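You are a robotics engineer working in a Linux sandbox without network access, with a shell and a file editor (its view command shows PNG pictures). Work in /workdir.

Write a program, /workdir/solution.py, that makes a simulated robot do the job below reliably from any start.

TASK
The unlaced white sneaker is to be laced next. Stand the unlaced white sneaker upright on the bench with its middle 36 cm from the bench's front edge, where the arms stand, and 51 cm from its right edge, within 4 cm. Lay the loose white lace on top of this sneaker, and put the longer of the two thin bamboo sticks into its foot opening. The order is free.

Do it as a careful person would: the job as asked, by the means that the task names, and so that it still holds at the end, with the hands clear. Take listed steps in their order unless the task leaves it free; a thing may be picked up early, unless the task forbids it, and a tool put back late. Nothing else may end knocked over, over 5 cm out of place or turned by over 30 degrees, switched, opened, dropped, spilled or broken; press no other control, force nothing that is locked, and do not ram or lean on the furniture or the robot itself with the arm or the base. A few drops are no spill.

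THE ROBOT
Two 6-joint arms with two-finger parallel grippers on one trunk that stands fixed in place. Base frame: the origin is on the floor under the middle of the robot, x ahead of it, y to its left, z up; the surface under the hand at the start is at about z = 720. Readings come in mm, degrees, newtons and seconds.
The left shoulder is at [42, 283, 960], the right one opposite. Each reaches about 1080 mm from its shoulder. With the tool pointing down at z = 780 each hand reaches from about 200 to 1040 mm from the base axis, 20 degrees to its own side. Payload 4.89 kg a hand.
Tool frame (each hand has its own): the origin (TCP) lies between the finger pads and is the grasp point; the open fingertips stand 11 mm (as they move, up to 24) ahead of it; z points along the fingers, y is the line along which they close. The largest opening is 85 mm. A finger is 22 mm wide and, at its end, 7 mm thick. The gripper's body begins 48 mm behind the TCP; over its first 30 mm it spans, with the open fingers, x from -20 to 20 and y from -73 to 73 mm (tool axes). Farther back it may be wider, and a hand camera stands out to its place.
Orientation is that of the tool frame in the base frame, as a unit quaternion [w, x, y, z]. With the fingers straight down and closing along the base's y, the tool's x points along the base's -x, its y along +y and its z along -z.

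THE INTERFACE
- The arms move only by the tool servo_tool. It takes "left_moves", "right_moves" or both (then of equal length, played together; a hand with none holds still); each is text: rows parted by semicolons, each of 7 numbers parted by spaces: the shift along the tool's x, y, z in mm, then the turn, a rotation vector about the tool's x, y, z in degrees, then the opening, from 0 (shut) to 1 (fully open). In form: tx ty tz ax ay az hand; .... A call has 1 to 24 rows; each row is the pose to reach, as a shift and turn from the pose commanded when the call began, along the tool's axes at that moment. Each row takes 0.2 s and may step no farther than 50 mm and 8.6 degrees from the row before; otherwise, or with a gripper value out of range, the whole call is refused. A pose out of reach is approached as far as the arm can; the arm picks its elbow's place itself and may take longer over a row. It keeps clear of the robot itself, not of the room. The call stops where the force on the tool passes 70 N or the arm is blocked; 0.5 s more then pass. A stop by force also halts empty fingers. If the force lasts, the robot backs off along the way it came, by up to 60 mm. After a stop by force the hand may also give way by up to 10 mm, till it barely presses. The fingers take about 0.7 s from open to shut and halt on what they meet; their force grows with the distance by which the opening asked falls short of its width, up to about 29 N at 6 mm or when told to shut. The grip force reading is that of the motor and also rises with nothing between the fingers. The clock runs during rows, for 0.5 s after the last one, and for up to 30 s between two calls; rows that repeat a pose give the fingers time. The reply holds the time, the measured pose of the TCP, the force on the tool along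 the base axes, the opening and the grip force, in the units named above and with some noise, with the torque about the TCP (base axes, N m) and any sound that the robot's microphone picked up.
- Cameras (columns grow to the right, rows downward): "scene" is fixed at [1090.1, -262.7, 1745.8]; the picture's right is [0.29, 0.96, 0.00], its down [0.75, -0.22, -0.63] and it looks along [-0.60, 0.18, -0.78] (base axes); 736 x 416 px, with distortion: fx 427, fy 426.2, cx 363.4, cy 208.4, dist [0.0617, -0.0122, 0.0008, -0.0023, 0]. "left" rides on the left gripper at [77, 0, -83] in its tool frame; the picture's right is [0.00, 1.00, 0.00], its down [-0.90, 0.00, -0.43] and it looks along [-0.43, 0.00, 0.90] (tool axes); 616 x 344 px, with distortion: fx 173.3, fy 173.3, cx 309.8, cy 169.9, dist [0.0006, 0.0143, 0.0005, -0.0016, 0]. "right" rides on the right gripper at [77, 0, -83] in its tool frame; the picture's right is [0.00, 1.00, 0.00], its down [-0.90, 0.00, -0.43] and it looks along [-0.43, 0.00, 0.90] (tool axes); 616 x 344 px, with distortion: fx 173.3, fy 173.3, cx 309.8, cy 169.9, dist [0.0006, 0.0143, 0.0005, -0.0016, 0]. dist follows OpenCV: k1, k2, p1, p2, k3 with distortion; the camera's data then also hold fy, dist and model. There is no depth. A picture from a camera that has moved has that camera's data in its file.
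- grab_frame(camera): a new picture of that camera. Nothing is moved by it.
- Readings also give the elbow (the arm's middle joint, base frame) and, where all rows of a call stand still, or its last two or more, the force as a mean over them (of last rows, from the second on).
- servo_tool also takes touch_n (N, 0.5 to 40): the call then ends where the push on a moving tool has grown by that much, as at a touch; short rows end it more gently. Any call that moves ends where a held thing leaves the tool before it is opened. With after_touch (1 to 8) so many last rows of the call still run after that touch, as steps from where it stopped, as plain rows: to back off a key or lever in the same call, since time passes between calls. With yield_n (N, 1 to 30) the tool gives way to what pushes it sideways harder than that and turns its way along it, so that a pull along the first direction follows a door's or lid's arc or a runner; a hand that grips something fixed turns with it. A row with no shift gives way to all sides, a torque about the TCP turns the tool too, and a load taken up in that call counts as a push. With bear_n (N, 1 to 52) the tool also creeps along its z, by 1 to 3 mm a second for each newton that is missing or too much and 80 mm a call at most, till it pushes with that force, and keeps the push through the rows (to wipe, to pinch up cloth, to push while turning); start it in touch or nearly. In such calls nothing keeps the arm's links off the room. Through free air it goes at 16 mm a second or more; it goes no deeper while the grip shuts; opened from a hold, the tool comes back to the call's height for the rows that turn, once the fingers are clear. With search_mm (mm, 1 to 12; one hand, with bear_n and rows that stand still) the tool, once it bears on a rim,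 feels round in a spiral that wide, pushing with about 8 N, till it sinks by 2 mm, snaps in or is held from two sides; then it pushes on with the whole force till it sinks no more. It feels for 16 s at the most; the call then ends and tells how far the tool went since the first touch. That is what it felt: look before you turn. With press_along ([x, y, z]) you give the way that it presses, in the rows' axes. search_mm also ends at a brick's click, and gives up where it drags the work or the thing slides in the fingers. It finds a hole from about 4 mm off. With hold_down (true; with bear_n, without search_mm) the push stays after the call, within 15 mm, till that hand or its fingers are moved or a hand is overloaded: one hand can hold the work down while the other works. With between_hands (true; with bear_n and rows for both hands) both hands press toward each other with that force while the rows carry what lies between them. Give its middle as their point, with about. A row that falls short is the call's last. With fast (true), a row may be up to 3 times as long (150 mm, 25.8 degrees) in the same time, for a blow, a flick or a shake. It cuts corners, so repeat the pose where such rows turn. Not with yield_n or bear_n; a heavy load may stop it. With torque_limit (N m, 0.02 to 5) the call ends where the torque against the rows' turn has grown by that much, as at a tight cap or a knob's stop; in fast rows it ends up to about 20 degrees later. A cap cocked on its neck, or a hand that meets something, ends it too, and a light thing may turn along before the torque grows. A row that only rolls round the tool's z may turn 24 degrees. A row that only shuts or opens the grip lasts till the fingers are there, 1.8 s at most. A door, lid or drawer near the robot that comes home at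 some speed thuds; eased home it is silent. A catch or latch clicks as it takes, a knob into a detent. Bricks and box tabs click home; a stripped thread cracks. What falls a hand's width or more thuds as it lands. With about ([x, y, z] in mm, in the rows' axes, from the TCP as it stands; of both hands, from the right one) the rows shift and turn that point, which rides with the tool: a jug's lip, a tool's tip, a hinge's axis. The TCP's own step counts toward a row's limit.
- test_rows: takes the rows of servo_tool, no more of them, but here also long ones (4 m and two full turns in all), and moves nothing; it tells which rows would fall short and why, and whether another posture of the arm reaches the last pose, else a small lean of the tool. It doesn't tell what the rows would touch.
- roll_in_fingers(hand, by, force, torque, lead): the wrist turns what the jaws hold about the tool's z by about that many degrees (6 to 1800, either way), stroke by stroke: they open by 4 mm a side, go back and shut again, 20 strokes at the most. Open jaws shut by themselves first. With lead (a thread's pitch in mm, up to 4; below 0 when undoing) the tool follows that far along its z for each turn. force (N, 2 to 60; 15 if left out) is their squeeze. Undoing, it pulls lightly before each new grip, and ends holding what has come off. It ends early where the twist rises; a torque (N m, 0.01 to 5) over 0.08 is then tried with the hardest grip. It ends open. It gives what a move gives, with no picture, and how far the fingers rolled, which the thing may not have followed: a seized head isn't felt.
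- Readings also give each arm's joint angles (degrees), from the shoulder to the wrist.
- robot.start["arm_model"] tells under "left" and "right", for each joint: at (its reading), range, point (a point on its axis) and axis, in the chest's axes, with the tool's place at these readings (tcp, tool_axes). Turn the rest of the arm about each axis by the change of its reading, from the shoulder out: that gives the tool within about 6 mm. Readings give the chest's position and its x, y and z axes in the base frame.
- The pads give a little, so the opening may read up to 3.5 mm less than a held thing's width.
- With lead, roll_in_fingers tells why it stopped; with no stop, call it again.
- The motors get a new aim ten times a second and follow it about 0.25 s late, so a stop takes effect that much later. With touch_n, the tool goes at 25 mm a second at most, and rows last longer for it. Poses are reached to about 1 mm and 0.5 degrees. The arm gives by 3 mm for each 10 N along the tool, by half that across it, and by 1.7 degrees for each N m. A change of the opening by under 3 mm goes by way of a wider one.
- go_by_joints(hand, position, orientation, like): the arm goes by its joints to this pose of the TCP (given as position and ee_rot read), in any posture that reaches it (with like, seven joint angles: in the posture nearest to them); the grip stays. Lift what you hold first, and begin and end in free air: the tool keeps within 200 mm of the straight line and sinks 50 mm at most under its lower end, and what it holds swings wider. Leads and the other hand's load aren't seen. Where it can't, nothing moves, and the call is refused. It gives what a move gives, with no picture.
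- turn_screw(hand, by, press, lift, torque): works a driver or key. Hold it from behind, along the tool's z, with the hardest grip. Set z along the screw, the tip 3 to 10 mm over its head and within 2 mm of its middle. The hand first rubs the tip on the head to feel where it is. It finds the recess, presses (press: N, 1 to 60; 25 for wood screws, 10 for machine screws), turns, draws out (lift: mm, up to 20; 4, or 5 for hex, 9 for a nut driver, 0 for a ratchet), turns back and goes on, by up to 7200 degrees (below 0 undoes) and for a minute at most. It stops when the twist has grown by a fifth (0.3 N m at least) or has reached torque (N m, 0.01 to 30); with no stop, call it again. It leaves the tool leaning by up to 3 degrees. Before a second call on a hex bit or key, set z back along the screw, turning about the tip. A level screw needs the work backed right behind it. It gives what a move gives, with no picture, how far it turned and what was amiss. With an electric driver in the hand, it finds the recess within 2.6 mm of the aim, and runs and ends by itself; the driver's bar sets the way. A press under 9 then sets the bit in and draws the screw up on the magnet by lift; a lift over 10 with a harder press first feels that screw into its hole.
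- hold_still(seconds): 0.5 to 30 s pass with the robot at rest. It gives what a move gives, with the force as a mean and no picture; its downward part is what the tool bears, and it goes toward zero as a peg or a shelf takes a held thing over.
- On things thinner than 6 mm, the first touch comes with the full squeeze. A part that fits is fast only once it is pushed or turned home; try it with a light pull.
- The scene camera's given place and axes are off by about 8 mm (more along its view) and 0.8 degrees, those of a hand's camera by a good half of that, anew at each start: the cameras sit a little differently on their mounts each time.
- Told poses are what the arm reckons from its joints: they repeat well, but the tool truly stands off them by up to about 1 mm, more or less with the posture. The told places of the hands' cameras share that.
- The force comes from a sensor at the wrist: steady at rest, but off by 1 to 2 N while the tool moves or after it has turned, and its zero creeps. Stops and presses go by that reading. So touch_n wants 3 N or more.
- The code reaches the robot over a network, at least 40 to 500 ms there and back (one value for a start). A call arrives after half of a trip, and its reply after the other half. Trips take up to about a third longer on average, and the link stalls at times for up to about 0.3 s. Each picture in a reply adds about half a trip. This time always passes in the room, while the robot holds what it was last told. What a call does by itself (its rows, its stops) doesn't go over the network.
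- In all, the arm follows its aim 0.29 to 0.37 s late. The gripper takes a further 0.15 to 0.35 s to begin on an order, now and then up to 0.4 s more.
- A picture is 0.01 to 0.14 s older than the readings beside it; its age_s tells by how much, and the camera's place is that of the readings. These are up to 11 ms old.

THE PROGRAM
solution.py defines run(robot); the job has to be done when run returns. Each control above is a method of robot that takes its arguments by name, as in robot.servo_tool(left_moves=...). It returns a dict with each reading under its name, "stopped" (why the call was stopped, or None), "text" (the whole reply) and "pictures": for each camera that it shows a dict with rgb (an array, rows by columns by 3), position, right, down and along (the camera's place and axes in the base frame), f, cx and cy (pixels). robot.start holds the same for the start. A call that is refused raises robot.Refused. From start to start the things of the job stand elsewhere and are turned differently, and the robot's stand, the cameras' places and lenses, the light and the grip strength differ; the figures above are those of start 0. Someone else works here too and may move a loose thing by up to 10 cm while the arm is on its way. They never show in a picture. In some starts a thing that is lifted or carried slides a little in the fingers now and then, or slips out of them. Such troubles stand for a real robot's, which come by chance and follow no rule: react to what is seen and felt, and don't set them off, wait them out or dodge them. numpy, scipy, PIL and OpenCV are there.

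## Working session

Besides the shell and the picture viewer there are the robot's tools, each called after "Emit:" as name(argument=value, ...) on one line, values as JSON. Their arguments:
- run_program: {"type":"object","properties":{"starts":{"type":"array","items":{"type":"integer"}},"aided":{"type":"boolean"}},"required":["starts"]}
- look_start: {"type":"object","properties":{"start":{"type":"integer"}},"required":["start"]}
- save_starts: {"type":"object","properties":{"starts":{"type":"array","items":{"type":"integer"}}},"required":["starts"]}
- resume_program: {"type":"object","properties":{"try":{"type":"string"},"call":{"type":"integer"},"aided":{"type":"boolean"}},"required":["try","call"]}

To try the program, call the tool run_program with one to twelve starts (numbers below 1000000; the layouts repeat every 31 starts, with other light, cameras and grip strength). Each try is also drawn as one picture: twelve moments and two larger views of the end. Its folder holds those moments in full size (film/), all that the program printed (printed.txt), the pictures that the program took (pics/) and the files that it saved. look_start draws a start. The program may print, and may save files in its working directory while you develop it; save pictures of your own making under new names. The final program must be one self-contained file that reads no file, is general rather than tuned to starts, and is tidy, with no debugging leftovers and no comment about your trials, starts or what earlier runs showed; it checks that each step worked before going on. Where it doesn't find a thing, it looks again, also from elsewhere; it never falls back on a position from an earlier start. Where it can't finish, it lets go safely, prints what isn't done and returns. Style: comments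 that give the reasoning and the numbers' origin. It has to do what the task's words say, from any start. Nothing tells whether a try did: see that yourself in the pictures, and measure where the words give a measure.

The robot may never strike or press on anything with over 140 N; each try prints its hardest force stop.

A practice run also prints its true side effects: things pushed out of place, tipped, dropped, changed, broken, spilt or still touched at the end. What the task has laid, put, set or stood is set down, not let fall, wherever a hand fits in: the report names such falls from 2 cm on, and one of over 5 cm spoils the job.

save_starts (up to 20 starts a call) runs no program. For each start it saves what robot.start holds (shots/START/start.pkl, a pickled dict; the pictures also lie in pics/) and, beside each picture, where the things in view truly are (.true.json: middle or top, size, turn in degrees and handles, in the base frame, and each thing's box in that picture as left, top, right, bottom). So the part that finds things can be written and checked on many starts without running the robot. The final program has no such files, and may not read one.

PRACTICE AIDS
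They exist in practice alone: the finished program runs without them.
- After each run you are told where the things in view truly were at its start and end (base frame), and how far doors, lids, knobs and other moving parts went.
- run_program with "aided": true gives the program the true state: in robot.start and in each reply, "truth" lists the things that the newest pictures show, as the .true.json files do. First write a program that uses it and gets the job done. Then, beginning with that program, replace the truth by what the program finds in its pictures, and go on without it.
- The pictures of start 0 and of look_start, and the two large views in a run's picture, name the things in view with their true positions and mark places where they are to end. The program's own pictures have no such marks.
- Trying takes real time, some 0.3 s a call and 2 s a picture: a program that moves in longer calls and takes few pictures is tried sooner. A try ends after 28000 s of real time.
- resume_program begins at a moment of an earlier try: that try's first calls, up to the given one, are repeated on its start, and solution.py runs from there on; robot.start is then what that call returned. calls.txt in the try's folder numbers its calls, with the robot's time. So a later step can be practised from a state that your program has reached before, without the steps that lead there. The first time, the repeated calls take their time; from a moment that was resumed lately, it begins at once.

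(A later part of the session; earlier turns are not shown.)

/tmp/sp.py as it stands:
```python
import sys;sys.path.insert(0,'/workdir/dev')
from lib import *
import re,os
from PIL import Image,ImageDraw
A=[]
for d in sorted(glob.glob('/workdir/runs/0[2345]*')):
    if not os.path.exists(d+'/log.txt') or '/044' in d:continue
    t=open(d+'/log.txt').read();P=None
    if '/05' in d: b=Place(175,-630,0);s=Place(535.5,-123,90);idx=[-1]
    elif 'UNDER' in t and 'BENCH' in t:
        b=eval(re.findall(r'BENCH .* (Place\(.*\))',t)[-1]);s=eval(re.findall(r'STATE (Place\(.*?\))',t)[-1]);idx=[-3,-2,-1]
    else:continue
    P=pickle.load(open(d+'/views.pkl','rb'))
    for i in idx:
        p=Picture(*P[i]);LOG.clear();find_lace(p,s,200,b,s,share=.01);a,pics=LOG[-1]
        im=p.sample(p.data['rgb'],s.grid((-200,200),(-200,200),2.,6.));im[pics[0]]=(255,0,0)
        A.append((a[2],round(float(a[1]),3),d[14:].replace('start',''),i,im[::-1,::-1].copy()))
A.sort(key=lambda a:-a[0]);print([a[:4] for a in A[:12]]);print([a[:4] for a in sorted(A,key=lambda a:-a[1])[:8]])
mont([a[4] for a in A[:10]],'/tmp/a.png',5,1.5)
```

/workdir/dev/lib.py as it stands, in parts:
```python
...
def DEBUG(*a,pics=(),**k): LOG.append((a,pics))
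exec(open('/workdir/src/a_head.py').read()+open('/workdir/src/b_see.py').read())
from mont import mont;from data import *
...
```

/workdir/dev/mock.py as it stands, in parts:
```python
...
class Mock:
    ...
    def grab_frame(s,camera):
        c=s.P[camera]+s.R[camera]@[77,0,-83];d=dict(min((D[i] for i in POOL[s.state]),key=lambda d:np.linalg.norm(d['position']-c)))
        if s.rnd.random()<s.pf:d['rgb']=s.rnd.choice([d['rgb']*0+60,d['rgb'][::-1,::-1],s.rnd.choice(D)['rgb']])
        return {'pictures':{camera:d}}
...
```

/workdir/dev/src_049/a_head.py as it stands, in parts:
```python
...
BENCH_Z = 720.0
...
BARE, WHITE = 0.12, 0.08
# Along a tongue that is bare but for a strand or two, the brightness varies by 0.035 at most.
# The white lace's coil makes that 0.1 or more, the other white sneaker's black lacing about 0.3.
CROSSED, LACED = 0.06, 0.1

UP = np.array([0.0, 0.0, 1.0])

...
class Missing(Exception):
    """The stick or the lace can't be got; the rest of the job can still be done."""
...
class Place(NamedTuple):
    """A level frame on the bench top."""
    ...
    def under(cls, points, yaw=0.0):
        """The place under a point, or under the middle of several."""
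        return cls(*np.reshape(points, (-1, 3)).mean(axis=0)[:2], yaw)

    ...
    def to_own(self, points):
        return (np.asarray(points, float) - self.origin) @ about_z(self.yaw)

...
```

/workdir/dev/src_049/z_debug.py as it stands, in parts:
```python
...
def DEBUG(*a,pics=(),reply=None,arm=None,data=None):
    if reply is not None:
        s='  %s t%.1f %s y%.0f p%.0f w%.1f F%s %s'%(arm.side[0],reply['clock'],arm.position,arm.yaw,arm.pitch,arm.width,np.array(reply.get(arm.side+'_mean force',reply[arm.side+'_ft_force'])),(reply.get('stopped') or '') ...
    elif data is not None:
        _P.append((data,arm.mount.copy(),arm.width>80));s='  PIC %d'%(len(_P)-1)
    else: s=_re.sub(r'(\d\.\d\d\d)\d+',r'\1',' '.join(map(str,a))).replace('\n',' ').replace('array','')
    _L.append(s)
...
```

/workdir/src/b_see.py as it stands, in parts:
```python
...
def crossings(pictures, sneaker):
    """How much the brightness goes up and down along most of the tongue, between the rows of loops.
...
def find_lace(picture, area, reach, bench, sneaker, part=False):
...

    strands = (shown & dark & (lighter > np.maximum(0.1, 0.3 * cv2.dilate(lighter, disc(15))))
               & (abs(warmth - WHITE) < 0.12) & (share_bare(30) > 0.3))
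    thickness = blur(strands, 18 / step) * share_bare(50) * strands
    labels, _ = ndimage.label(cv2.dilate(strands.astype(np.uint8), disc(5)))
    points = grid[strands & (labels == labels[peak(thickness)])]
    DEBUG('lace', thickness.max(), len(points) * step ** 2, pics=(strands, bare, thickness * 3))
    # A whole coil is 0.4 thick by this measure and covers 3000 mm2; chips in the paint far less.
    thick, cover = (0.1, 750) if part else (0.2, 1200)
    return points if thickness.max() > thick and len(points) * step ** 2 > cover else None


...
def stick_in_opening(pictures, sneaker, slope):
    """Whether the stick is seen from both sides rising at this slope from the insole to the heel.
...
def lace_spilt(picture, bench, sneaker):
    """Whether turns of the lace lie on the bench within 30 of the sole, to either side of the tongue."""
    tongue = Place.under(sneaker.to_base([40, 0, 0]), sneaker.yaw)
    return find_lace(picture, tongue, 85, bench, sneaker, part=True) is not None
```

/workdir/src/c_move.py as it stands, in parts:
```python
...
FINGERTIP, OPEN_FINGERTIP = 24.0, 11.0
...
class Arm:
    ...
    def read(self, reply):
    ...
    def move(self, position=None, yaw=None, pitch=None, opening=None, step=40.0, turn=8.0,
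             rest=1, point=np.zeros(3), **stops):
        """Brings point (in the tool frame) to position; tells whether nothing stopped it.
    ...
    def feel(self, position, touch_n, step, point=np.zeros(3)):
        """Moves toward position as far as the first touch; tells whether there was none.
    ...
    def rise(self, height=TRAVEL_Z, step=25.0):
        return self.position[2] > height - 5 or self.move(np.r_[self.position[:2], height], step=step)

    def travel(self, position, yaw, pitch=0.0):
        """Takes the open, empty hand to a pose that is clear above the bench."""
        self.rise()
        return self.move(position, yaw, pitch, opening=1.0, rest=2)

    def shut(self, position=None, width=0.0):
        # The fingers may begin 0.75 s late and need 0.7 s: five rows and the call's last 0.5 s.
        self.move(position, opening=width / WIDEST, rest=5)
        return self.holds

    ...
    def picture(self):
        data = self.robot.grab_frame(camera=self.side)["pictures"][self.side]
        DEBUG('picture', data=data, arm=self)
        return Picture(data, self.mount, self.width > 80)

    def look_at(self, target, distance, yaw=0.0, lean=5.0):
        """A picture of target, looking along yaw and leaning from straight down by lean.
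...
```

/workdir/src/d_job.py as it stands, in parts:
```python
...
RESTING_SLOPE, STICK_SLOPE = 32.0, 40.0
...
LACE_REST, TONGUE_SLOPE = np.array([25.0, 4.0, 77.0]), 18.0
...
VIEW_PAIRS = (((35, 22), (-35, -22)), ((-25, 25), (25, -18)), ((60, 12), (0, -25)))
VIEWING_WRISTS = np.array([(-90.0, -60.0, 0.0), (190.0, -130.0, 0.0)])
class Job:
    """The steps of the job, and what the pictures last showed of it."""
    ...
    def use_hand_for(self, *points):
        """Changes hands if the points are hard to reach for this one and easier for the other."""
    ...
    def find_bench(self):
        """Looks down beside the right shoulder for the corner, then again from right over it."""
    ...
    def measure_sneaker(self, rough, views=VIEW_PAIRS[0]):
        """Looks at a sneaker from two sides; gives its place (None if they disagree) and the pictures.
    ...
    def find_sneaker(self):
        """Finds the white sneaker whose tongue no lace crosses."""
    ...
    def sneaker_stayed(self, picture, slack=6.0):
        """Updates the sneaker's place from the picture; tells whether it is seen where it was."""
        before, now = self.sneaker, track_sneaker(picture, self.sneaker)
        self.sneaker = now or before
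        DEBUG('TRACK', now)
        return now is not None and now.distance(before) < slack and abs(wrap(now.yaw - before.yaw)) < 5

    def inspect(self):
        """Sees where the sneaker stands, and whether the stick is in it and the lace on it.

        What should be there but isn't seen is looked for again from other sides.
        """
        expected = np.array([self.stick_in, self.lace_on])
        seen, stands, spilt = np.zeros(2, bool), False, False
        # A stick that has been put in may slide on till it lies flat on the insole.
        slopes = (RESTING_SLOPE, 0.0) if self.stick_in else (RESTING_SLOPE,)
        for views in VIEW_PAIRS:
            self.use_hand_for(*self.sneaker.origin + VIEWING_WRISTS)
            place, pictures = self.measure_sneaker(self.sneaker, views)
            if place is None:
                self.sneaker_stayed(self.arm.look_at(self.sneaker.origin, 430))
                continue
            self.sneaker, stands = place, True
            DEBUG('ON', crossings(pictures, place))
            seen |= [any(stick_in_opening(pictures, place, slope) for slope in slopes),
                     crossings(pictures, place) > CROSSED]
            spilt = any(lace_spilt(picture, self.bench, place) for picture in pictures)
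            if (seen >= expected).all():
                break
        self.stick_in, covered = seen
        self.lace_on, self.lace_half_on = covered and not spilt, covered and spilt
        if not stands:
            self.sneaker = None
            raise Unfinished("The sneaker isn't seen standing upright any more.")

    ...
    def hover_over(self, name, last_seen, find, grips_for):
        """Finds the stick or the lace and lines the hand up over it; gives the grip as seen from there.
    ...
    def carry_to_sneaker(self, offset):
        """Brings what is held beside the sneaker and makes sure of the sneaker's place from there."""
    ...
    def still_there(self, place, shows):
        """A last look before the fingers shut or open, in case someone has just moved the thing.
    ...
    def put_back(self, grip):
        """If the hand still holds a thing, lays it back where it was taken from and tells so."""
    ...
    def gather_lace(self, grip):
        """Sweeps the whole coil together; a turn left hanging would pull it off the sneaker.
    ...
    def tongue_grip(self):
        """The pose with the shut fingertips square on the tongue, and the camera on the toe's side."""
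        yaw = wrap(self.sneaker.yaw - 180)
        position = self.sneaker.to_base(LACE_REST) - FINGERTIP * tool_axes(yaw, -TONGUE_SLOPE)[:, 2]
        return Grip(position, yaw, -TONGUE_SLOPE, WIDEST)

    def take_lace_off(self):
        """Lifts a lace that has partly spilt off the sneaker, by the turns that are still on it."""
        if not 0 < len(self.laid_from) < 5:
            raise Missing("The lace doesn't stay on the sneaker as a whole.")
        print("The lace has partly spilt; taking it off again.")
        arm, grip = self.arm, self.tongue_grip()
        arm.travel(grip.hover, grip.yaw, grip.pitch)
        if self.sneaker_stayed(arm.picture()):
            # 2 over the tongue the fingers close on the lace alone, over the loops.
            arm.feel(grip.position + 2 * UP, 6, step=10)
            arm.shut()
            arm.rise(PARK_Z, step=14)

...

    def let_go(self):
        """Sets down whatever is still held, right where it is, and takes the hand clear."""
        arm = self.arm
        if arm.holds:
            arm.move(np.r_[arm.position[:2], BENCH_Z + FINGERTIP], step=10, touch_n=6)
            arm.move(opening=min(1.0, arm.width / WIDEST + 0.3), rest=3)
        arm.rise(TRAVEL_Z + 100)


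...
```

```bash
cd /workdir && python3 - <<'E'
def sub(s,a,b):
    assert s.count(a)==1,a
    return s.replace(a,b)
p='src/a_head.py';s=open(p).read()
old=s[s.index("# Along a tongue that"):s.index("UP = np.array")]
s=sub(s,old,'''# Along a bare tongue the brightness varies by 0.03 at most. A few strands across it make that
# about 0.05, the white lace's whole coil 0.1 or more, the other white sneaker's black lacing 0.3.
CROSSED, COVERED = 0.04, 0.075

''')
open(p,'w').write(s)
p='src/d_job.py';s=open(p).read()
s=sub(s,"< LACED","< COVERED")
old=s[s.index("        expected = np.array([self.stick_in"):s.index("        if not stands:")]
s=sub(s,old,'''        stands, stick_in, cover, spilt = False, False, 0.0, False
        # A stick that has been put in may slide on till it lies flat on the insole.
        slopes = (RESTING_SLOPE, 0.0) if self.stick_in else (RESTING_SLOPE,)
        for views in VIEW_PAIRS:
            self.use_hand_for(*self.sneaker.origin + VIEWING_WRISTS)
            place, pictures = self.measure_sneaker(self.sneaker, views)
            if place is None:
                self.sneaker_stayed(self.arm.look_at(self.sneaker.origin, 430))
                continue
            self.sneaker, stands = place, True
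            DEBUG('ON', crossings(pictures, place))
            stick_in |= any(stick_in_opening(pictures, place, slope) for slope in slopes)
            cover = max(cover, crossings(pictures, place))
            spilt |= any(lace_spilt(picture, self.bench, place) for picture in pictures)
            if (stick_in or not self.stick_in) and (cover > COVERED or not self.lace_on):
                break
        self.stick_in, self.lace_on = stick_in, cover > COVERED and not spilt
        self.lace_half_on = cover > CROSSED and not self.lace_on
''')
old=s[s.index("    def take_lace_off"):s.index("    def let_go")]
s=sub(s,old,'''    def release_lace(self):
        """Opened in steps, the fingers let the bunched coil spread without springing off."""
        position = self.arm.position + 2 * UP
        for opening in (0.25, 0.4, 0.6, 0.75, 1.0):
            self.arm.move(position, opening=opening)
        self.arm.rise(step=10)

    def take_lace_off(self, spot):
        """Takes a lace that has partly spilt by the turns that are still on the tongue, to spot.

        Held so, it stretches to 300 or more. Let down slowly from hanging free, it coils up again.
        """
        print("The lace is only partly on the sneaker; taking it off again.")
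        arm, grip = self.arm, self.tongue_grip()
        arm.travel(grip.hover, grip.yaw, grip.pitch)
        if self.sneaker_stayed(arm.picture()):
            # 2 above the tongue the fingertips pass over the loops.
            arm.feel(grip.position + 2 * UP, 6, step=10)
            if arm.shut() and arm.rise(BENCH_Z + 600, step=14):
                arm.move(spot.origin + 600 * UP, pitch=0.0, step=10, rest=15)
                arm.feel(spot.origin + (FINGERTIP + 6) * UP, 6, step=25)
            self.release_lace()

    def lay_lace(self, last_seen):
        """One attempt; gives the grip that was tried."""
        if self.lace_half_on and self.laid_from:
            if len(self.laid_from) > 4:
                raise Missing("The lace doesn't stay on the sneaker as a whole.")
            last_seen = self.laid_from[0]
            self.take_lace_off(last_seen)
        print("Laying the lace.")
        grip = self.hover_over("white lace", last_seen, find_lace, self.lace_grips)
        arm = self.arm
        if not self.gather_lace(grip):
            self.failed_grips.append(grip)
        elif self.carry_to_sneaker(-180):
            rest = self.tongue_grip()
            # The coil reaches up to 70 from the fingertips, so it comes in higher than that.
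            if (arm.move(rest.position + 95 * UP, rest.yaw, rest.pitch, step=20, rest=3)
                    and arm.move(rest.position + 30 * UP, step=10, rest=2)
                    and arm.holds and self.still_there(self.sneaker, loops_under_fingers)):
                arm.feel(rest.position - 6 * UP, 3, step=2.2)
                self.release_lace()
                self.lace_on = True
                self.laid_from.append(Place.under(grip.position))
        return grip

''')
open(p,'w').write(s)
E
sed -i 's/find_lace(p,s,200,b,s,share=.01)/lace_spilt(p,b,s)/; s/s.grid((-200,200),(-200,200),2.,6.)/s.grid((-45,125),(-85,85),2.,6.)/; s/if .\/05. in d:/if "\/052" in d or "\/053" in d:continue\n    if "\/05" in d:/' /tmp/sp.py; python3 /tmp/sp.py;  python3 dev/build.py dev; python3 dev/mock.py 1
```

```text
[(1200.0, 0.245, '049_2010', -3), (1180.0, 0.278, '050_2010', -1), (348.0, 0.144, '051_2010', -1), (220.0, 0.108, '049_2010', -2), (180.0, 0.103, '049_2010', -1), (104.0, 0.056, '030_155', -2), (104.0, 0.077, '039_196', -1), (100.0, 0.079, '049_2017', -1), (92.0, 0.068, '049_2014', -1), (88.0, 0.08, '039_196', -2), (88.0, 0.106, '049_2014', -2), (76.0, 0.032, '032_85', -1)]
[(1180.0, 0.278, '050_2010', -1), (1200.0, 0.245, '049_2010', -3), (348.0, 0.144, '051_2010', -1), (220.0, 0.108, '049_2010', -2), (88.0, 0.106, '049_2014', -2), (180.0, 0.103, '049_2010', -1), (72.0, 0.082, '049_2017', -2), (88.0, 0.08, '039_196', -2)]
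1244 lines
Moving the sneaker.
Putting the stick in.
Laying the lace.
Done: the sneaker stands at its place, with the stick in it and the lace on top.
rounds 4
```

```bash
cd /workdir && sed -i 's/(0.1, 750) if part/(0.1, 600) if part/' src/b_see.py && cat > dev/x_spill.py <<'E'
def tr(robot,arm):
    T={t['name']:t for t in robot.grab_frame(camera=arm.side)['truth']};s=T['unlaced white sneaker']
    return Place(*s['centre'][:2],s['yaw']).to_own(T['white lace']['centre']).round() if 'white lace' in T else None
_K=[]
def _run(robot):
    j=Job(robot);j.find_bench();j.find_sneaker();j.stick_in=True;j.inspect();last=None
    try:
      for off in OFFS:
        LACE_REST[1]=off
        for k in range(4):
            g=j.lay_lace(last);j.put_back(g);last=Place.under(j.arm.position);LACE_REST[1]=4
            j.inspect();_K.extend(_P[-2:])
            print('   ',off,k,tr(robot,j.arm),j.lace_on,j.lace_half_on,j.stick_in,[l for l in _L if l.startswith('ON')][-1])
            if j.lace_on:break
        else:break
        j.laid_from=j.laid_from[:1];j.lace_half_on=True;j.lace_on=False
    except Missing as e:print(e)
    _pk.dump(_P,open('all.pkl','wb'));_P[:]=_K
OFFS=[-12,-16,22,26,-20]
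E
python3 dev/build.py dev dev/x_spill.py; sed -n 84,96p runs/049_start2010/calls.txt | tr '\n' ';'
```

```text
1263 lines
84 156.3 s servo_tool;85 159.4 s servo_tool;86 159.6 s grab_frame;87 162.9 s servo_tool;88 163.0 s grab_frame;89 166.6 s servo_tool;90 166.7 s grab_frame;91 169.5 s servo_tool;92 169.6 s grab_frame;93 169.8 s test_rows;94 171.9 s servo_tool;95 173.4 s servo_tool;96 173.5 s grab_frame;
```

Emit:
resume_program(try="049_start2010", call=90, aided=true)

```text
start 2010: the program ran to its end; ended at 1075 s after 425 calls; force stops 0; side effects: none; picture: runs/054_start2010/film.png
truly, at the start (base frame, mm): unlaced white sneaker middle [273.0, 140.0, 773.0], turned -87.0 degrees; workbench top [535.0, -20.0, 720.0], turned -90.0 degrees; white lace middle [351.0, -257.0, 727.0]; bamboo lacing stick middle [570.0, 125.0, 722.0], turned 65.0 degrees; striped lace middle [679.0, 297.0, 750.0]; white sneaker middle [691.0, 245.0, 773.0], turned -54.0 degrees; shoe cleaner spray trigger middle [509.0, -531.0, 900.0], turned to -0.0 degrees (shut 0.0, open 20.0); beige skate shoe middle [950.0, 425.0, 867.0], turned 19.0 degrees; orange-heeled running shoe middle [991.0, 338.0, 849.0], turned 11.0 degrees; blue palm brush middle [849.0, 232.0, 735.0], turned -65.0 degrees; cream polishing rag middle [722.0, -133.0, 726.0], its own corners [[643.0, -107.0, 723.0], [645.0, -108.0, 729.0], [794.0, -97.0, 729.0], [792.0, -94.0, 723.0]], 55% lying open; sponge middle [550.0, -450.0, 736.0]; brown dusting brush middle [705.0, -385.0, 737.0], turned -2.0 degrees; beige skate shoe middle [930.0, 457.0, 777.0], turned 13.0 degrees; orange-heeled running shoe middle [955.0, 372.0, 771.0], turned 7.0 degrees; black lace middle [881.0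, 161.0, 742.0]
truly, at the end (base frame, mm): unlaced white sneaker middle [527.0, -119.0, 773.0], turned 93.0 degrees; workbench top [535.0, -20.0, 720.0], turned -90.0 degrees; white lace middle [515.0, -119.0, 794.0]; bamboo lacing stick middle [528.0, -179.0, 787.0], turned 92.0 degrees; cream polishing rag middle [722.0, -133.0, 726.0], its own corners [[643.0, -107.0, 723.0], [645.0, -108.0, 729.0], [794.0, -97.0, 729.0], [792.0, -94.0, 723.0]], 55% lying open; black canvas shoe middle [757.0, -32.0, 764.0], turned 169.0 degrees; brown dusting brush middle [705.0, -385.0, 737.0], turned -2.0 degrees; shoe cleaner spray trigger middle [509.0, -531.0, 900.0], turned to -0.0 degrees (shut 0.0, open 20.0); sponge middle [550.0, -450.0, 736.0]; black canvas shoe middle [818.0, 60.0, 764.0], turned -6.0 degrees
truly, parts that move: shoe cleaner spray trigger turns from 0 (shut) to 20 (open) degrees: -0 at the start, -0 to -0 on the way, -0 at the end
Laying the lace.
    -12 0 [ 23. -27.  81.] False True True ON 0.087
The lace is only partly on the sneaker; taking it off again.
Laying the lace.
    -12 1 [25.  0. 84.] True False True ON 0.169
The lace is only partly on the sneaker; taking it off again.
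Laying the lace.
    -16 0 [ 16. -11.  86.] True False True ON 0.144
The lace is only partly on the sneaker; taking it off again.
Laying the lace.
    22 0 [-148.  165.    8.] False False True ON 0.014
Laying the lace.
    22 1 [22.  1. 85.] True False True ON 0.174
The lace is only partly on the sneaker; taking it off again.
Laying the lace.
    26 0 [33. 28. 80.] True False True ON 0.104
The lace is only partly on the sneaker; taking it off again.
Laying the lace.
    -20 0 [-75. 102.  24.] False False True ON 0.028
Laying the lace.
    -20 1 [ 1. 12. 74.] True False True ON 0.124
rounds 0
```

```bash
cd /workdir; ls; ls dev runs | head -120; wc -l src/*.py; cat dev/build.py
```

```text
dev
pics
runs
shots
solution.py
src
start0
dev:
all.py
b_see_v1.py
base.py
build.py
c4.pkl
cam.py
crop.py
data.py
ed.py
ends.py
final_031.py
final_040.py
full.py
gath2.py
gather.py
grid.py
hull.npy
hull.py
inhand.py
lib.py
lines.py
margins.py
mock.py
mont.py
ontop.pkl
ontop.py
pairs.py
pr.sh
seq.py
src_025
src_027
src_029
src_031
src_032
src_040
src_049
story.py
sum.py
tri.py
x_cycle.py
x_drop.py
x_drop2.py
x_g1.py
x_g2.py
x_g3.py
x_gl.py
x_hang.py
x_lace.py
x_lean.py
x_map.py
x_off.py
x_open.py
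x_reach.py
x_rel.py
x_rel2.py
x_side.py
x_spill.py
x_stub.py

runs:
002_start4
003_start4
004_start4
005_start0
006_start4
007_start11
007_start7
008_start32
008_start34
008_start36
008_start39
008_start41
008_start43
008_start44
008_start48
008_start50
008_start64
009_start0
009_start1
009_start10
009_start2
009_start4
009_start41
010_start0
010_start1
010_start10
010_start12
010_start3
010_start41
010_start5
010_start6
011_start1
011_start10
011_start12
011_start3
011_start41
011_start5
012_start1
013_start1
014_start5
015_start1
016_start1
017_start12
017_start13
017_start14
017_start3
017_start4
017_start41
017_start6
017_start7
017_start8
017_start9
018_start14
019_start14
020_start14
021_start14
022_start14
023_start14
024_start14
  114 src/a_head.py
  404 src/b_see.py
  177 src/c_move.py
  529 src/d_job.py
   20 src/z_debug.py
 1244 total
import sys,re
s=''.join(open('/workdir/src/'+f).read() for f in('a_head.py','b_see.py','c_move.py','d_job.py'))
if sys.argv[1]=='final':
    s=''.join(l for l in s.splitlines(True) if not l.lstrip().startswith('DEBUG('))
else:
    s+=open('/workdir/src/z_debug.py').read()
    for f in sys.argv[2:]: s+=open(f).read()
compile(s,'solution.py','exec');open('/workdir/solution.py','w').write(s);print(len(s.splitlines()),'lines')
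```

```bash
cd /workdir; cat src/a_head.py src/b_see.py
```

```text
"""Stands the unlaced white sneaker at its place on the bench, leans the longer bamboo
stick into its foot opening and lays the white lace on top of it.

Everything is found with the hand cameras. One hand works at a time, whichever has the
things in easy reach. Things may be moved by someone else or slip, so each is looked at
again just before it is touched, and a loop does whichever part of the job the pictures
show as not done.

Lengths are in mm, angles in degrees, forces in newtons. Sizes of the sneaker, the lace,
the sticks and the gripper are measures of those things; no place on the bench is assumed.
"""
from itertools import product
from typing import NamedTuple

import cv2
import numpy as np
from scipy import ndimage
from scipy.optimize import least_squares
from scipy.signal import find_peaks
from scipy.spatial import cKDTree
from scipy.spatial.distance import cdist
from scipy.spatial.transform import Rotation
from scipy.stats import siegelslopes

# From the task.
BENCH_Z = 720.0
FROM_FRONT, FROM_RIGHT = 360.0, 510.0

# The sneaker (275 x 107 x 107) in its own frame: the origin is on the bench under its
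# middle, x runs to the toe, z up. Its ten yellow lace loops are its clearest marks.
LOOPS = np.array([(x, side * y, z) for side in (-1, 1) for x, y, z in (
    (-17.0, 31.0, 90.8), (1.8, 28.5, 86.0), (20.7, 28.0, 78.8), (40.3, 28.4, 70.4),
    (57.2, 27.6, 64.5))])
FOOT_OPENING = np.array([(x, y, 84.0) for x in (-95, -75, -55) for y in (-12, 12)])
INSOLE = 27.0
WHITE_TOP = np.array([(x, y, z) for x, z in ((10, 82.0), (40, 72.0), (75, 52.0), (105, 52.0))
                      for y in (-12, 12)])
# Cross sections (x, half width at the sole, half width at the top, height) and, between
# them, points all over its sides and top.
SECTIONS = np.array([(-138, 10, 5, 60), (-120, 34, 20, 101), (-28, 42, 28, 107),
                     (45, 53, 34, 74), (100, 42, 28, 58), (138, 12, 8, 40)])
SKIN = np.array([(x, side * y, z)
                 for x, sole, top, height in np.linspace(SECTIONS[:-1], SECTIONS[1:], 10).reshape(-1, 4)
                 for y, z in (*np.linspace((sole, 0), (top, height), 9), (top / 3, height))
                 for side in (-1, 1)])

# The long stick measures 170, the short one 115: a length within 22 of 170 tells the long one.
STICK_LENGTH, STICK_SLACK = 170.0, 22.0

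# Warmth is log(red / blue), measured from the bench's. Bare bench stays within BARE of
# that, shadows included; the white of the lace and the sneaker lies at WHITE.
BARE, WHITE = 0.12, 0.08
# Along a bare tongue the brightness varies by 0.03 at most. A few strands across it make that
# about 0.05, the white lace's whole coil 0.1 or more, the other white sneaker's black lacing 0.3.
CROSSED, COVERED = 0.04, 0.075

UP = np.array([0.0, 0.0, 1.0])


class Unfinished(Exception):
    """The job can't go on."""


class Missing(Exception):
    """The stick or the lace can't be got; the rest of the job can still be done."""


def about_z(angle):
    return Rotation.from_euler("z", angle, degrees=True).as_matrix()


def heading(angle):
    """The level unit vector at this angle from the base's x."""
    return about_z(angle)[:, 0]


def angle_of(vector):
    return float(np.degrees(np.arctan2(vector[1], vector[0])))


def wrap(angle):
    return (angle + 180.0) % 360.0 - 180.0


class Place(NamedTuple):
    """A level frame on the bench top."""
    x: float
    y: float
    yaw: float = 0.0

    @classmethod
    def under(cls, points, yaw=0.0):
        """The place under a point, or under the middle of several."""
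        return cls(*np.reshape(points, (-1, 3)).mean(axis=0)[:2], yaw)

    @property
    def origin(self):
        return np.array([self.x, self.y, BENCH_Z])

    def to_base(self, points):
        return np.asarray(points, float) @ about_z(self.yaw).T + self.origin

    def to_own(self, points):
        return (np.asarray(points, float) - self.origin) @ about_z(self.yaw)

    def distance(self, other):
        return float(np.hypot(self.x - other.x, self.y - other.y))

    def grid(self, x_range, y_range, step, z=0.0):
        """Points in the base frame; rows run along this frame's x, columns along its y."""
        x, y = np.meshgrid(np.arange(*x_range, step), np.arange(*y_range, step), indexing="ij")
        return self.to_base(np.stack([x, y, np.full(x.shape, z)], axis=-1))


# ---------------------------------------------------------------------------- seeing

class Picture:
    """A hand camera's picture with its geometry.

    mount corrects the camera's told pose: a shift and a rotation vector in its own axes.
    """

    def __init__(self, data, mount, fingers_open):
        self.data, self.mount = data, mount
        # Logarithms make shadows an offset that cancels in differences; the 10 grey levels
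        # added keep the grain of nearly black pixels from counting.
        rgb = cv2.GaussianBlur(np.asarray(data["rgb"], np.float32), (0, 0), 0.6)
        red, green, blue = np.moveaxis(np.log(rgb + 10.0), -1, 0)
        # The gripper fills a wedge that widens downward from just under the picture's middle;
        # open fingers leave a window in it.
        rows, columns = np.indices(red.shape)
        below, aside = rows - data["cy"] - 14, abs(columns - data["cx"])
        window = fingers_open & (aside < 44) & (below < 85)
        self.free = ((below < 0) | (aside > 80 + 1.8 * below) | window).astype(np.float32)
        # The grey-blue bench is the coolest colour that fills much of any view. Colours are
        # measured from it, which takes out the camera's colour cast.
        cast = np.float32(np.percentile(blur(red - blue, 2)[self.free > 0], 22))
        self.red = np.ascontiguousarray(red)
        self.warmth = red - blue - cast
        self.yellow = np.minimum(red, green) - blue - cast

    def pose(self, mount=None):
        mount = self.mount if mount is None else mount
        axes = np.stack([self.data[name] for name in ("right", "down", "along")], axis=1)
        turn = Rotation.from_rotvec(mount[3:], degrees=True).as_matrix()
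        return np.asarray(self.data["position"]) + axes @ mount[:3], axes @ turn

    def project(self, points, mount=None):
        """Pixels (column, row) of points in the base frame, by OpenCV's lens model."""
        position, axes = self.pose(mount)
        seen = (points - position) @ axes
        x, y = (np.clip(seen[..., i] / np.maximum(seen[..., 2], 1e-3), -3, 3) for i in (0, 1))
        k1, k2, p1, p2, k3 = self.data.get("dist", np.zeros(5))
        # The model holds only out to the picture's corners.
        r = np.minimum(x * x + y * y, 4.5)
        radial = 1 + r * (k1 + r * (k2 + r * k3))
        u = x * radial + 2 * p1 * x * y + p2 * (r + 2 * x * x)
        v = y * radial + p1 * (r + 2 * y * y) + 2 * p2 * x * y
        return np.stack([self.data["f"] * u + self.data["cx"],
                         self.data.get("fy", self.data["f"]) * v + self.data["cy"]], axis=-1)

    def sample(self, layer, grid, border=cv2.BORDER_REPLICATE):
        """The layer's values at a grid of points: a view without perspective."""
        pixels = self.project(grid).astype(np.float32)
        return cv2.remap(layer, pixels, None, cv2.INTER_LINEAR, borderMode=border)

    def clear_of(self, point):
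        """How far beside a stick there its colour has faded: 6 mm, or from afar 4 pixels."""
        return max(6.0, 4 * np.linalg.norm(point - self.pose()[0]) / self.data["f"])

    def shows(self, grid, sneaker=None, margin=3):
        """Which points are in view, hidden neither by the gripper nor by the sneaker."""
        free = self.free.copy()
        if sneaker is not None:
            outline = cv2.convexHull(np.rint(self.project(sneaker.to_base(SKIN))).astype(np.int32))
            cv2.fillConvexPoly(free, outline, 0)
            cv2.polylines(free, [outline], True, 0, 2 * margin)
        return self.sample(free, grid, cv2.BORDER_CONSTANT) > 0.99


def disc(size):
    return cv2.getStructuringElement(cv2.MORPH_ELLIPSE, (size, size))


def blur(image, sigma):
    return cv2.GaussianBlur(np.asarray(image, np.float32), (0, 0), sigma)


def peak(image):
    return np.unravel_index(image.argmax(), image.shape)


def on_bench(points, bench):
    """Which points are on the bench (1220 long) and within the arms' reach, 650 from its front."""
    x, y, _ = np.moveaxis(bench.to_own(points), -1, 0)
    return (x > 8) & (x < 650) & (y > 8) & (y < 1212)


def find_bench_corner(picture):
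    """The bench's front right corner, with x along its right edge, or None.

    The grey-blue top is much cooler in colour than the floor, in light and in shadow.
    """
    camera, step = picture.pose()[0], 2.0

    def right_edge(yaw):
        grid = Place.under(camera, yaw).grid((-260, 300), (-260, 260), step)
        warmth, shown = blur(picture.sample(picture.warmth, grid), 1), picture.shows(grid)
        # Clipped, so that the edge's length counts and not a few strongly coloured things.
        drop = np.clip(warmth[:, :-4] - warmth[:, 4:], -0.3, 0.3) * (shown[:, :-4] & shown[:, 4:])
        strength = drop.mean(axis=0)[10:-10]
        return strength.max(), int(strength.argmax()) + 12, grid, warmth, shown

    strength, edge, grid, warmth, shown = max(map(right_edge, range(-15, 16)), key=lambda e: e[0])
    if strength < 0.04:
        return None
    # The robot's plate may overhang the front edge, so only a strip 6 to 16 mm inside the
    # right edge is followed forward. The corner is where it first turns cool for good.
    inside = np.median(warmth[:, edge + 3:edge + 9], axis=1)
    contrast = (np.median(warmth[:, edge - 9:edge - 2], axis=1) - inside) * shown[:, edge]
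    top = np.median(inside[contrast > 0.5 * min(contrast.max(), 0.5)])
    is_bench = (contrast > 0.15) & (inside < top + 0.2)
    first = int(np.argmax(np.cumsum(np.where(is_bench, -1, 1) * shown[:, edge]))) + 1
    rows = first + np.flatnonzero(is_bench[first:])
    if len(rows) < 30 or first < 8 or not shown[first - 8, edge]:
        return None
    # Going outward, the edge is where the top's colour ends; a drawer may show beyond it.
    outward = warmth[rows, edge + 8:edge - 9:-1]
    columns = edge + 8.5 - np.argmax(outward > inside[rows, None] + 0.2, axis=1)
    slope, offset = siegelslopes(columns, rows)
    along, across = grid[1, 0] - grid[0, 0], grid[0, 1] - grid[0, 0]
    corner = grid[0, 0] + first * along + (offset + slope * first) * across
    return Place.under(corner, angle_of(along + slope * across))


def loop_marks(picture):
    """How much each pixel looks like a lace loop (0 to 1): a small spot of pure yellow."""
    around = np.maximum(cv2.morphologyEx(picture.yellow, cv2.MORPH_OPEN, disc(25)), WHITE)
    return np.clip((picture.yellow - around - 0.06) / 0.25, 0, 1).astype(np.float32)


def sneaker_candidates(picture, area, reach, turn, least):
    """Places within reach and turn of area where a white sneaker seems to stand, best first.

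    Scored are yellow at both rows of loops, no colour on the tongue and the toe cap, and a
    foot opening that is bluer than the bench.
    """
    step, pad = 3.0, 40
    size = int(2 * reach / step)
    span = (-reach - pad * step, reach + pad * step)

    def views(layer, points):
        """Each point with the layer as it looks from straight above at that point's height."""
        grids = {z: area.grid(span, span, step, z) for z in set(points[:, 2])}
        flat = {z: blur(picture.sample(layer, grids[z], cv2.BORDER_CONSTANT), 1) for z in grids}
        return [(point, flat[point[2]]) for point in points]

    def mean(part, yaw):
        shifts = [np.rint(about_z(yaw)[:2] @ point / step).astype(int) + pad for point, _ in part]
        return np.mean([np.sqrt(view[i:i + size, j:j + size])
                        for (i, j), (_, view) in zip(shifts, part)], axis=0)

    marks = loop_marks(picture)
    right_row, left_row = views(marks, LOOPS[:5]), views(marks, LOOPS[5:])
    coloured = views(np.clip((picture.warmth - WHITE - 0.12) / 0.2, 0, 1), WHITE_TOP)
    blue = views(np.clip((-picture.warmth - BARE) / 0.2, 0, 1), FOOT_OPENING)
    yaws = np.arange(-turn, turn, 4.0)
    scores = np.array([np.sqrt(mean(right_row, yaw) * mean(left_row, yaw))
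                       * (1 - mean(coloured, yaw)) * mean(blue, yaw) for yaw in yaws])
    grid = area.grid(span, span, step)[pad:pad + size, pad:pad + size]
    best, found = scores.max(axis=0), []
    while best.max() > least and len(found) < 3:
        i, j = peak(best)
        found.append(Place.under(grid[i, j], wrap(area.yaw + yaws[scores[:, i, j].argmax()])))
        DEBUG('cand', found[-1], best.max())
        best[np.linalg.norm(grid - grid[i, j], axis=-1) < 90] = 0
    return found


def match_loops(picture, sneaker):
    """The loops that are seen within 6 mm of where this place puts them, and their pixels."""
    marks, yellow = loop_marks(picture), picture.yellow - WHITE
    # Seen along a row the loops blur into each other, so only their cores count.
    labels, count = ndimage.label((marks > 0.3) & (yellow > 0.6 * cv2.dilate(yellow, disc(7))))
    if count == 0:
        return LOOPS[:0], np.zeros((0, 2))
    spots = np.array(ndimage.center_of_mass(marks, labels, range(1, count + 1)))[:, ::-1]
    points = sneaker.to_base(LOOPS)
    position, axes = picture.pose()
    off, nearest = cKDTree(spots).query(picture.project(points))
    near = off * ((points - position) @ axes[:, 2]) / picture.data["f"] < 6.0
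    return LOOPS[near], spots[nearest[near]]


def fit_sneaker(picture, sneaker):
    """The place refined to the loops' pixels, or None where too few fit an upright sneaker."""
    def misfit(v, loops, pixels):
        return (picture.project(Place(*v).to_base(loops)) - pixels).ravel()

    for _ in range(3):
        loops, pixels = match_loops(picture, sneaker)
        if len(loops) < 4:
            return None
        x, y, yaw = least_squares(misfit, sneaker, loss="soft_l1", args=(loops, pixels)).x
        sneaker = Place(x, y, wrap(yaw))
    DEBUG('loops', len(loops))
    return sneaker


def track_sneaker(picture, last):
    """The sneaker's place near where it last stood (it may be moved by 10 cm), or None.

    A low score is let through, as the lace may cover some of the loops.
    """
    fits = (fit_sneaker(picture, place) for place in sneaker_candidates(picture, last, 135, 60, 0.2))
    return next(filter(None, fits), None)


def fit_mount(pictures, places):
    """The correction of the camera's pose under which views from different sides agree.

    places are where each picture shows the sneaker. The told pose is off by about 4 mm and
    0.5 degrees; that holds the parts of the correction which the views can't tell apart.
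    """
    matches = [match_loops(picture, place) for picture, place in zip(pictures, places)]

    def misfit(v):
        return np.concatenate(
            [(picture.project(Place(*v[:3]).to_base(loops), v[3:]) - pixels).ravel()
             for picture, (loops, pixels) in zip(pictures, matches)]
            + [v[3:6] / 4.0, v[6:] / 0.5])

    fit = least_squares(misfit, np.r_[places[0], np.zeros(6)], loss="soft_l1")
    DEBUG('mount', fit.x, np.sqrt(np.mean(fit.fun ** 2)))
    return fit.x[3:]


def crossings(pictures, sneaker):
    """How much the brightness goes up and down along most of the tongue, between the rows of loops.

    A bare tongue's own stripes run lengthwise, so this is small unless a lace lies across.
    """
    own = Place(0, 0).grid((-5, 55), (-15, 15.5), 1.0, -BENCH_Z)
    own[..., 2] = 87.0 - 0.35 * own[..., 0]
    views = [blur(picture.sample(picture.red, sneaker.to_base(own)), 1) for picture in pictures]
    lengthwise = np.ones((15, 1), np.uint8)
    return np.mean([np.median(cv2.morphologyEx(view, cv2.MORPH_CLOSE, lengthwise)
                              - cv2.morphologyEx(view, cv2.MORPH_OPEN, lengthwise)) for view in views])


def tan_lines(picture, grid, angles=range(0, 180, 2)):
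    """The ends of the thin straight tan things on this flat square grid, the longest first.

    Bamboo is yellower than what lies to either side of it, be that bench, cloth or shoe.
    """
    down, right = grid[1, 0] - grid[0, 0], grid[0, 1] - grid[0, 0]
    size = len(grid)
    aside = round(picture.clear_of(grid[size // 2, size // 2]) / np.linalg.norm(down))
    view = np.where(picture.shows(grid), picture.sample(picture.yellow, grid), np.nan)
    runs = []
    for angle in angles:
        turn = cv2.getRotationMatrix2D((size / 2, size / 2), float(angle), 1)
        turned = cv2.warpAffine(view, turn, (size, size), borderValue=np.nan)
        sides = np.maximum(np.roll(turned, aside, axis=0), np.roll(turned, -aside, axis=0))
        ridge = cv2.blur(np.nan_to_num(turned - sides), (3, 1))
        # Along each row, the stretch over which ridge most outweighs no ridge.
        total = np.cumsum(np.clip(ridge / 0.12, 0, 1) - 0.6, axis=1)
        gain = total - np.minimum.accumulate(total, axis=1)
        for row in find_peaks(gain[3:-3].max(axis=1), height=4, distance=5)[0] + 3:
            end = gain[row].argmax()
            start = total[row, :end].argmin() + 1
            rows, columns = np.mgrid[row - 3:row + 4, start:end + 1].reshape(2, -1)
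            line = np.polyfit(columns, rows, 1, w=np.maximum(ridge[rows, columns], 1e-3))
            ends = [cv2.invertAffineTransform(turn) @ (c, np.polyval(line, c), 1) for c in (start, end)]
            runs.append((gain[row, end], grid[0, 0] + np.array(ends) @ [right, down]))
    lines = []
    for _, ends in sorted(runs, key=lambda run: -run[0])[:150]:
        # Parts of a line turn up again at nearby angles.
        if all(np.linalg.norm(np.linspace(*line, 40) - ends.mean(axis=0), axis=1).min() > 8
               for line in lines):
            lines.append(ends)
    return lines


def find_stick(picture, area, reach, bench, sneaker):
    """The ends of the longer stick where it lies on the bench within reach of area, or None.

    The yellow rims of the black shoes' soles are as long and nearly as thin. But they bring
    more colour, and the ground beside them is uneven. Added up, these two measures come to
    about 0.3 for the stick and to 0.65 or more for a rim.
    """
    sides = np.array([-4, -3, -2, 2, 3, 4])
    for ends in tan_lines(picture, area.grid((-reach, reach), (-reach, reach), 1.5, 2.0)):
        middle, way = ends.mean(axis=0), ends[1] - ends[0]
        aside = picture.clear_of(middle)
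        # From afar an end may fade into a stain, so twice as much may be missing.
        missing = (STICK_LENGTH - np.linalg.norm(way)) / STICK_SLACK
        if not -1 < missing < (2 if aside > 7 else 1) or not on_bench(middle, bench):
            continue
        frame = Place.under(middle, angle_of(way))
        strip = frame.grid((-70, 70), (-2 * aside, 2.1 * aside), aside / 2, 2.0)
        # Taken over the whole width, the colour doesn't depend on distance and sharpness.
        colour = np.median(picture.sample(picture.yellow, strip)[:, 2:7].mean(axis=1)) * aside / 6
        # A steady slope across is just the soft edge of a shadow.
        ground = picture.sample(picture.red, strip)[:, 4 + sides]
        ground -= np.outer(ground @ sides, sides) / (sides @ sides)
        uneven = np.percentile(np.ptp(ground, axis=1), 40)
        DEBUG('line', ends, uneven, colour)
        if colour + uneven < 0.55 and picture.shows(strip, sneaker)[:, 4].mean() > 0.6:
            return ends
    return None


def find_lace(picture, area, reach, bench, sneaker, part=False):
    """Points on the white lace where it lies on the bench within reach of area, or None.

    It is the thickest tangle of thin light strands with bare bench showing around them. With
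    part, a turn or two of it will do.
    """
    step = 2.0
    grid = area.grid((-reach, reach), (-reach, reach), step, 6.0)
    shown = picture.shows(grid, sneaker) & on_bench(grid, bench)
    red, warmth = picture.sample(picture.red, grid), blur(picture.sample(picture.warmth, grid), 1)
    if not (shown & (warmth < WHITE / 2)).any():
        return None
    ground = picture.sample(cv2.morphologyEx(picture.red, cv2.MORPH_OPEN, disc(13)), grid)
    # Grain makes up to about 8 grey levels, which counts for more in the shade.
    lighter = red - ground - 8 / np.exp(ground)
    dark = ground < np.percentile(red[shown & (warmth < WHITE / 2)], 80) + 0.25
    bare = shown & dark & (abs(warmth) < BARE) & (lighter < 0.1)

    def share_bare(size):
        return blur(bare, size / step) / np.maximum(blur(shown, size / step), 0.1)

    strands = (shown & dark & (lighter > np.maximum(0.1, 0.3 * cv2.dilate(lighter, disc(15))))
               & (abs(warmth - WHITE) < 0.12) & (share_bare(30) > 0.3))
    thickness = blur(strands, 18 / step) * share_bare(50) * strands
    labels, _ = ndimage.label(cv2.dilate(strands.astype(np.uint8), disc(5)))
    points = grid[strands & (labels == labels[peak(thickness)])]
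    DEBUG('lace', thickness.max(), len(points) * step ** 2, pics=(strands, bare, thickness * 3))
    # A whole coil is 0.4 thick by this measure and covers 3000 mm2; chips in the paint far less.
    thick, cover = (0.1, 600) if part else (0.2, 1200)
    return points if thickness.max() > thick and len(points) * step ** 2 > cover else None


def free_room(picture, area, bench, sneaker):
    """A function that tells how far points are from the bench's edges and the things on it.

    Things are warmer in colour than the bench or lighter than what is around them. What
    isn't in view counts as taken, what the sneaker hides as free.
    """
    step = 3.0
    grid = area.grid((-300, 300), (-500, 500), step)
    red = picture.sample(picture.red, grid)
    unlike = ((blur(picture.sample(picture.warmth, grid), 1) > BARE)
              | (red - ndimage.median_filter(red, 15) > 0.12))
    # Deep shade has no colour to tell.
    lit = red > np.median(red) - 0.7
    labels, _ = ndimage.label(unlike & lit & picture.shows(grid, sneaker, 5), np.ones((3, 3)))
    # Chips in the paint are under 20 mm across.
    things = (labels > 0) & (np.bincount(labels.ravel())[labels] * step ** 2 > 20 ** 2)
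    taken = things | ~picture.shows(grid) | ~on_bench(grid, bench)
    DEBUG('room', pics=(taken, picture.sample(picture.data['rgb'], grid)))
    tree = cKDTree(grid[taken][:, :2])
    return lambda points: tree.query(points[..., :2])[0]


def heel_under_fingers(picture, sneaker):
    """Whether the heel's collar (50 wide, 0.5 lighter than the bench) shows on both sides of them."""
    red = picture.sample(picture.red, sneaker.grid((-108, -94), (-46, 47), 1.0, 98.0))
    lighter = [np.median(side[:, 18:32].max(axis=1) - side[:, 38:].mean(axis=1))
               for side in (red[:, 46:], red[:, 46::-1])]
    DEBUG('HEEL', lighter)
    # One side may lie in the hand's shadow.
    return min(lighter) > 0.15 and np.mean(lighter) > 0.25


def loops_under_fingers(picture, sneaker):
    """Whether loops of both rows show at their places, past the lace that the fingers hold."""
    loops, _ = match_loops(picture, sneaker)
    DEBUG('UNDER', (loops[:, 1] < 0).sum(), (loops[:, 1] > 0).sum())
    return min((loops[:, 1] < 0).sum(), (loops[:, 1] > 0).sum()) >= 2


def stick_in_opening(pictures, sneaker, slope):
    """Whether the stick is seen from both sides rising at this slope from the insole to the heel.

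    Each picture is laid on that slope. Only what lies on it shows at the same place in both.
    """
    own = Place(0, 0).grid((-170, -20), (-75, 75), 1.5, -BENCH_Z)
    own[..., 2] = INSOLE - np.tan(np.radians(slope)) * own[..., 0]
    # The stick is warmer than the sneaker's white stripes. Down on the blue insole it isn't,
    # but it is still warmer than the label there.
    least = WHITE + 0.08 if slope else -BARE

    def off_middle(picture):
        """How far to the side the long lines pass the opening's middle."""
        for ends in tan_lines(picture, sneaker.to_base(own), range(50, 131, 2)):
            x, y, _ = np.array(sorted(sneaker.to_own(ends).tolist())).T
            warmth = np.median(picture.sample(picture.warmth, np.linspace(*ends, 30)[None]))
            if x[1] - x[0] > 45 and warmth > least:
                DEBUG('IN', x, y, slope, warmth)
                yield np.interp(-75, x, y)

    return any(abs(a - b) < 12 and abs(a + b) / 2 < 25 for a, b in product(*map(off_middle, pictures)))


def stick_fell(picture, bench, sneaker):
    """Whether the stick lies on the bench beside the sneaker."""
    return find_stick(picture, sneaker, 240, bench, sneaker) is not None


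def lace_spilt(picture, bench, sneaker):
    """Whether turns of the lace lie on the bench within 30 of the sole, to either side of the tongue."""
    tongue = Place.under(sneaker.to_base([40, 0, 0]), sneaker.yaw)
    return find_lace(picture, tongue, 85, bench, sneaker, part=True) is not None
```

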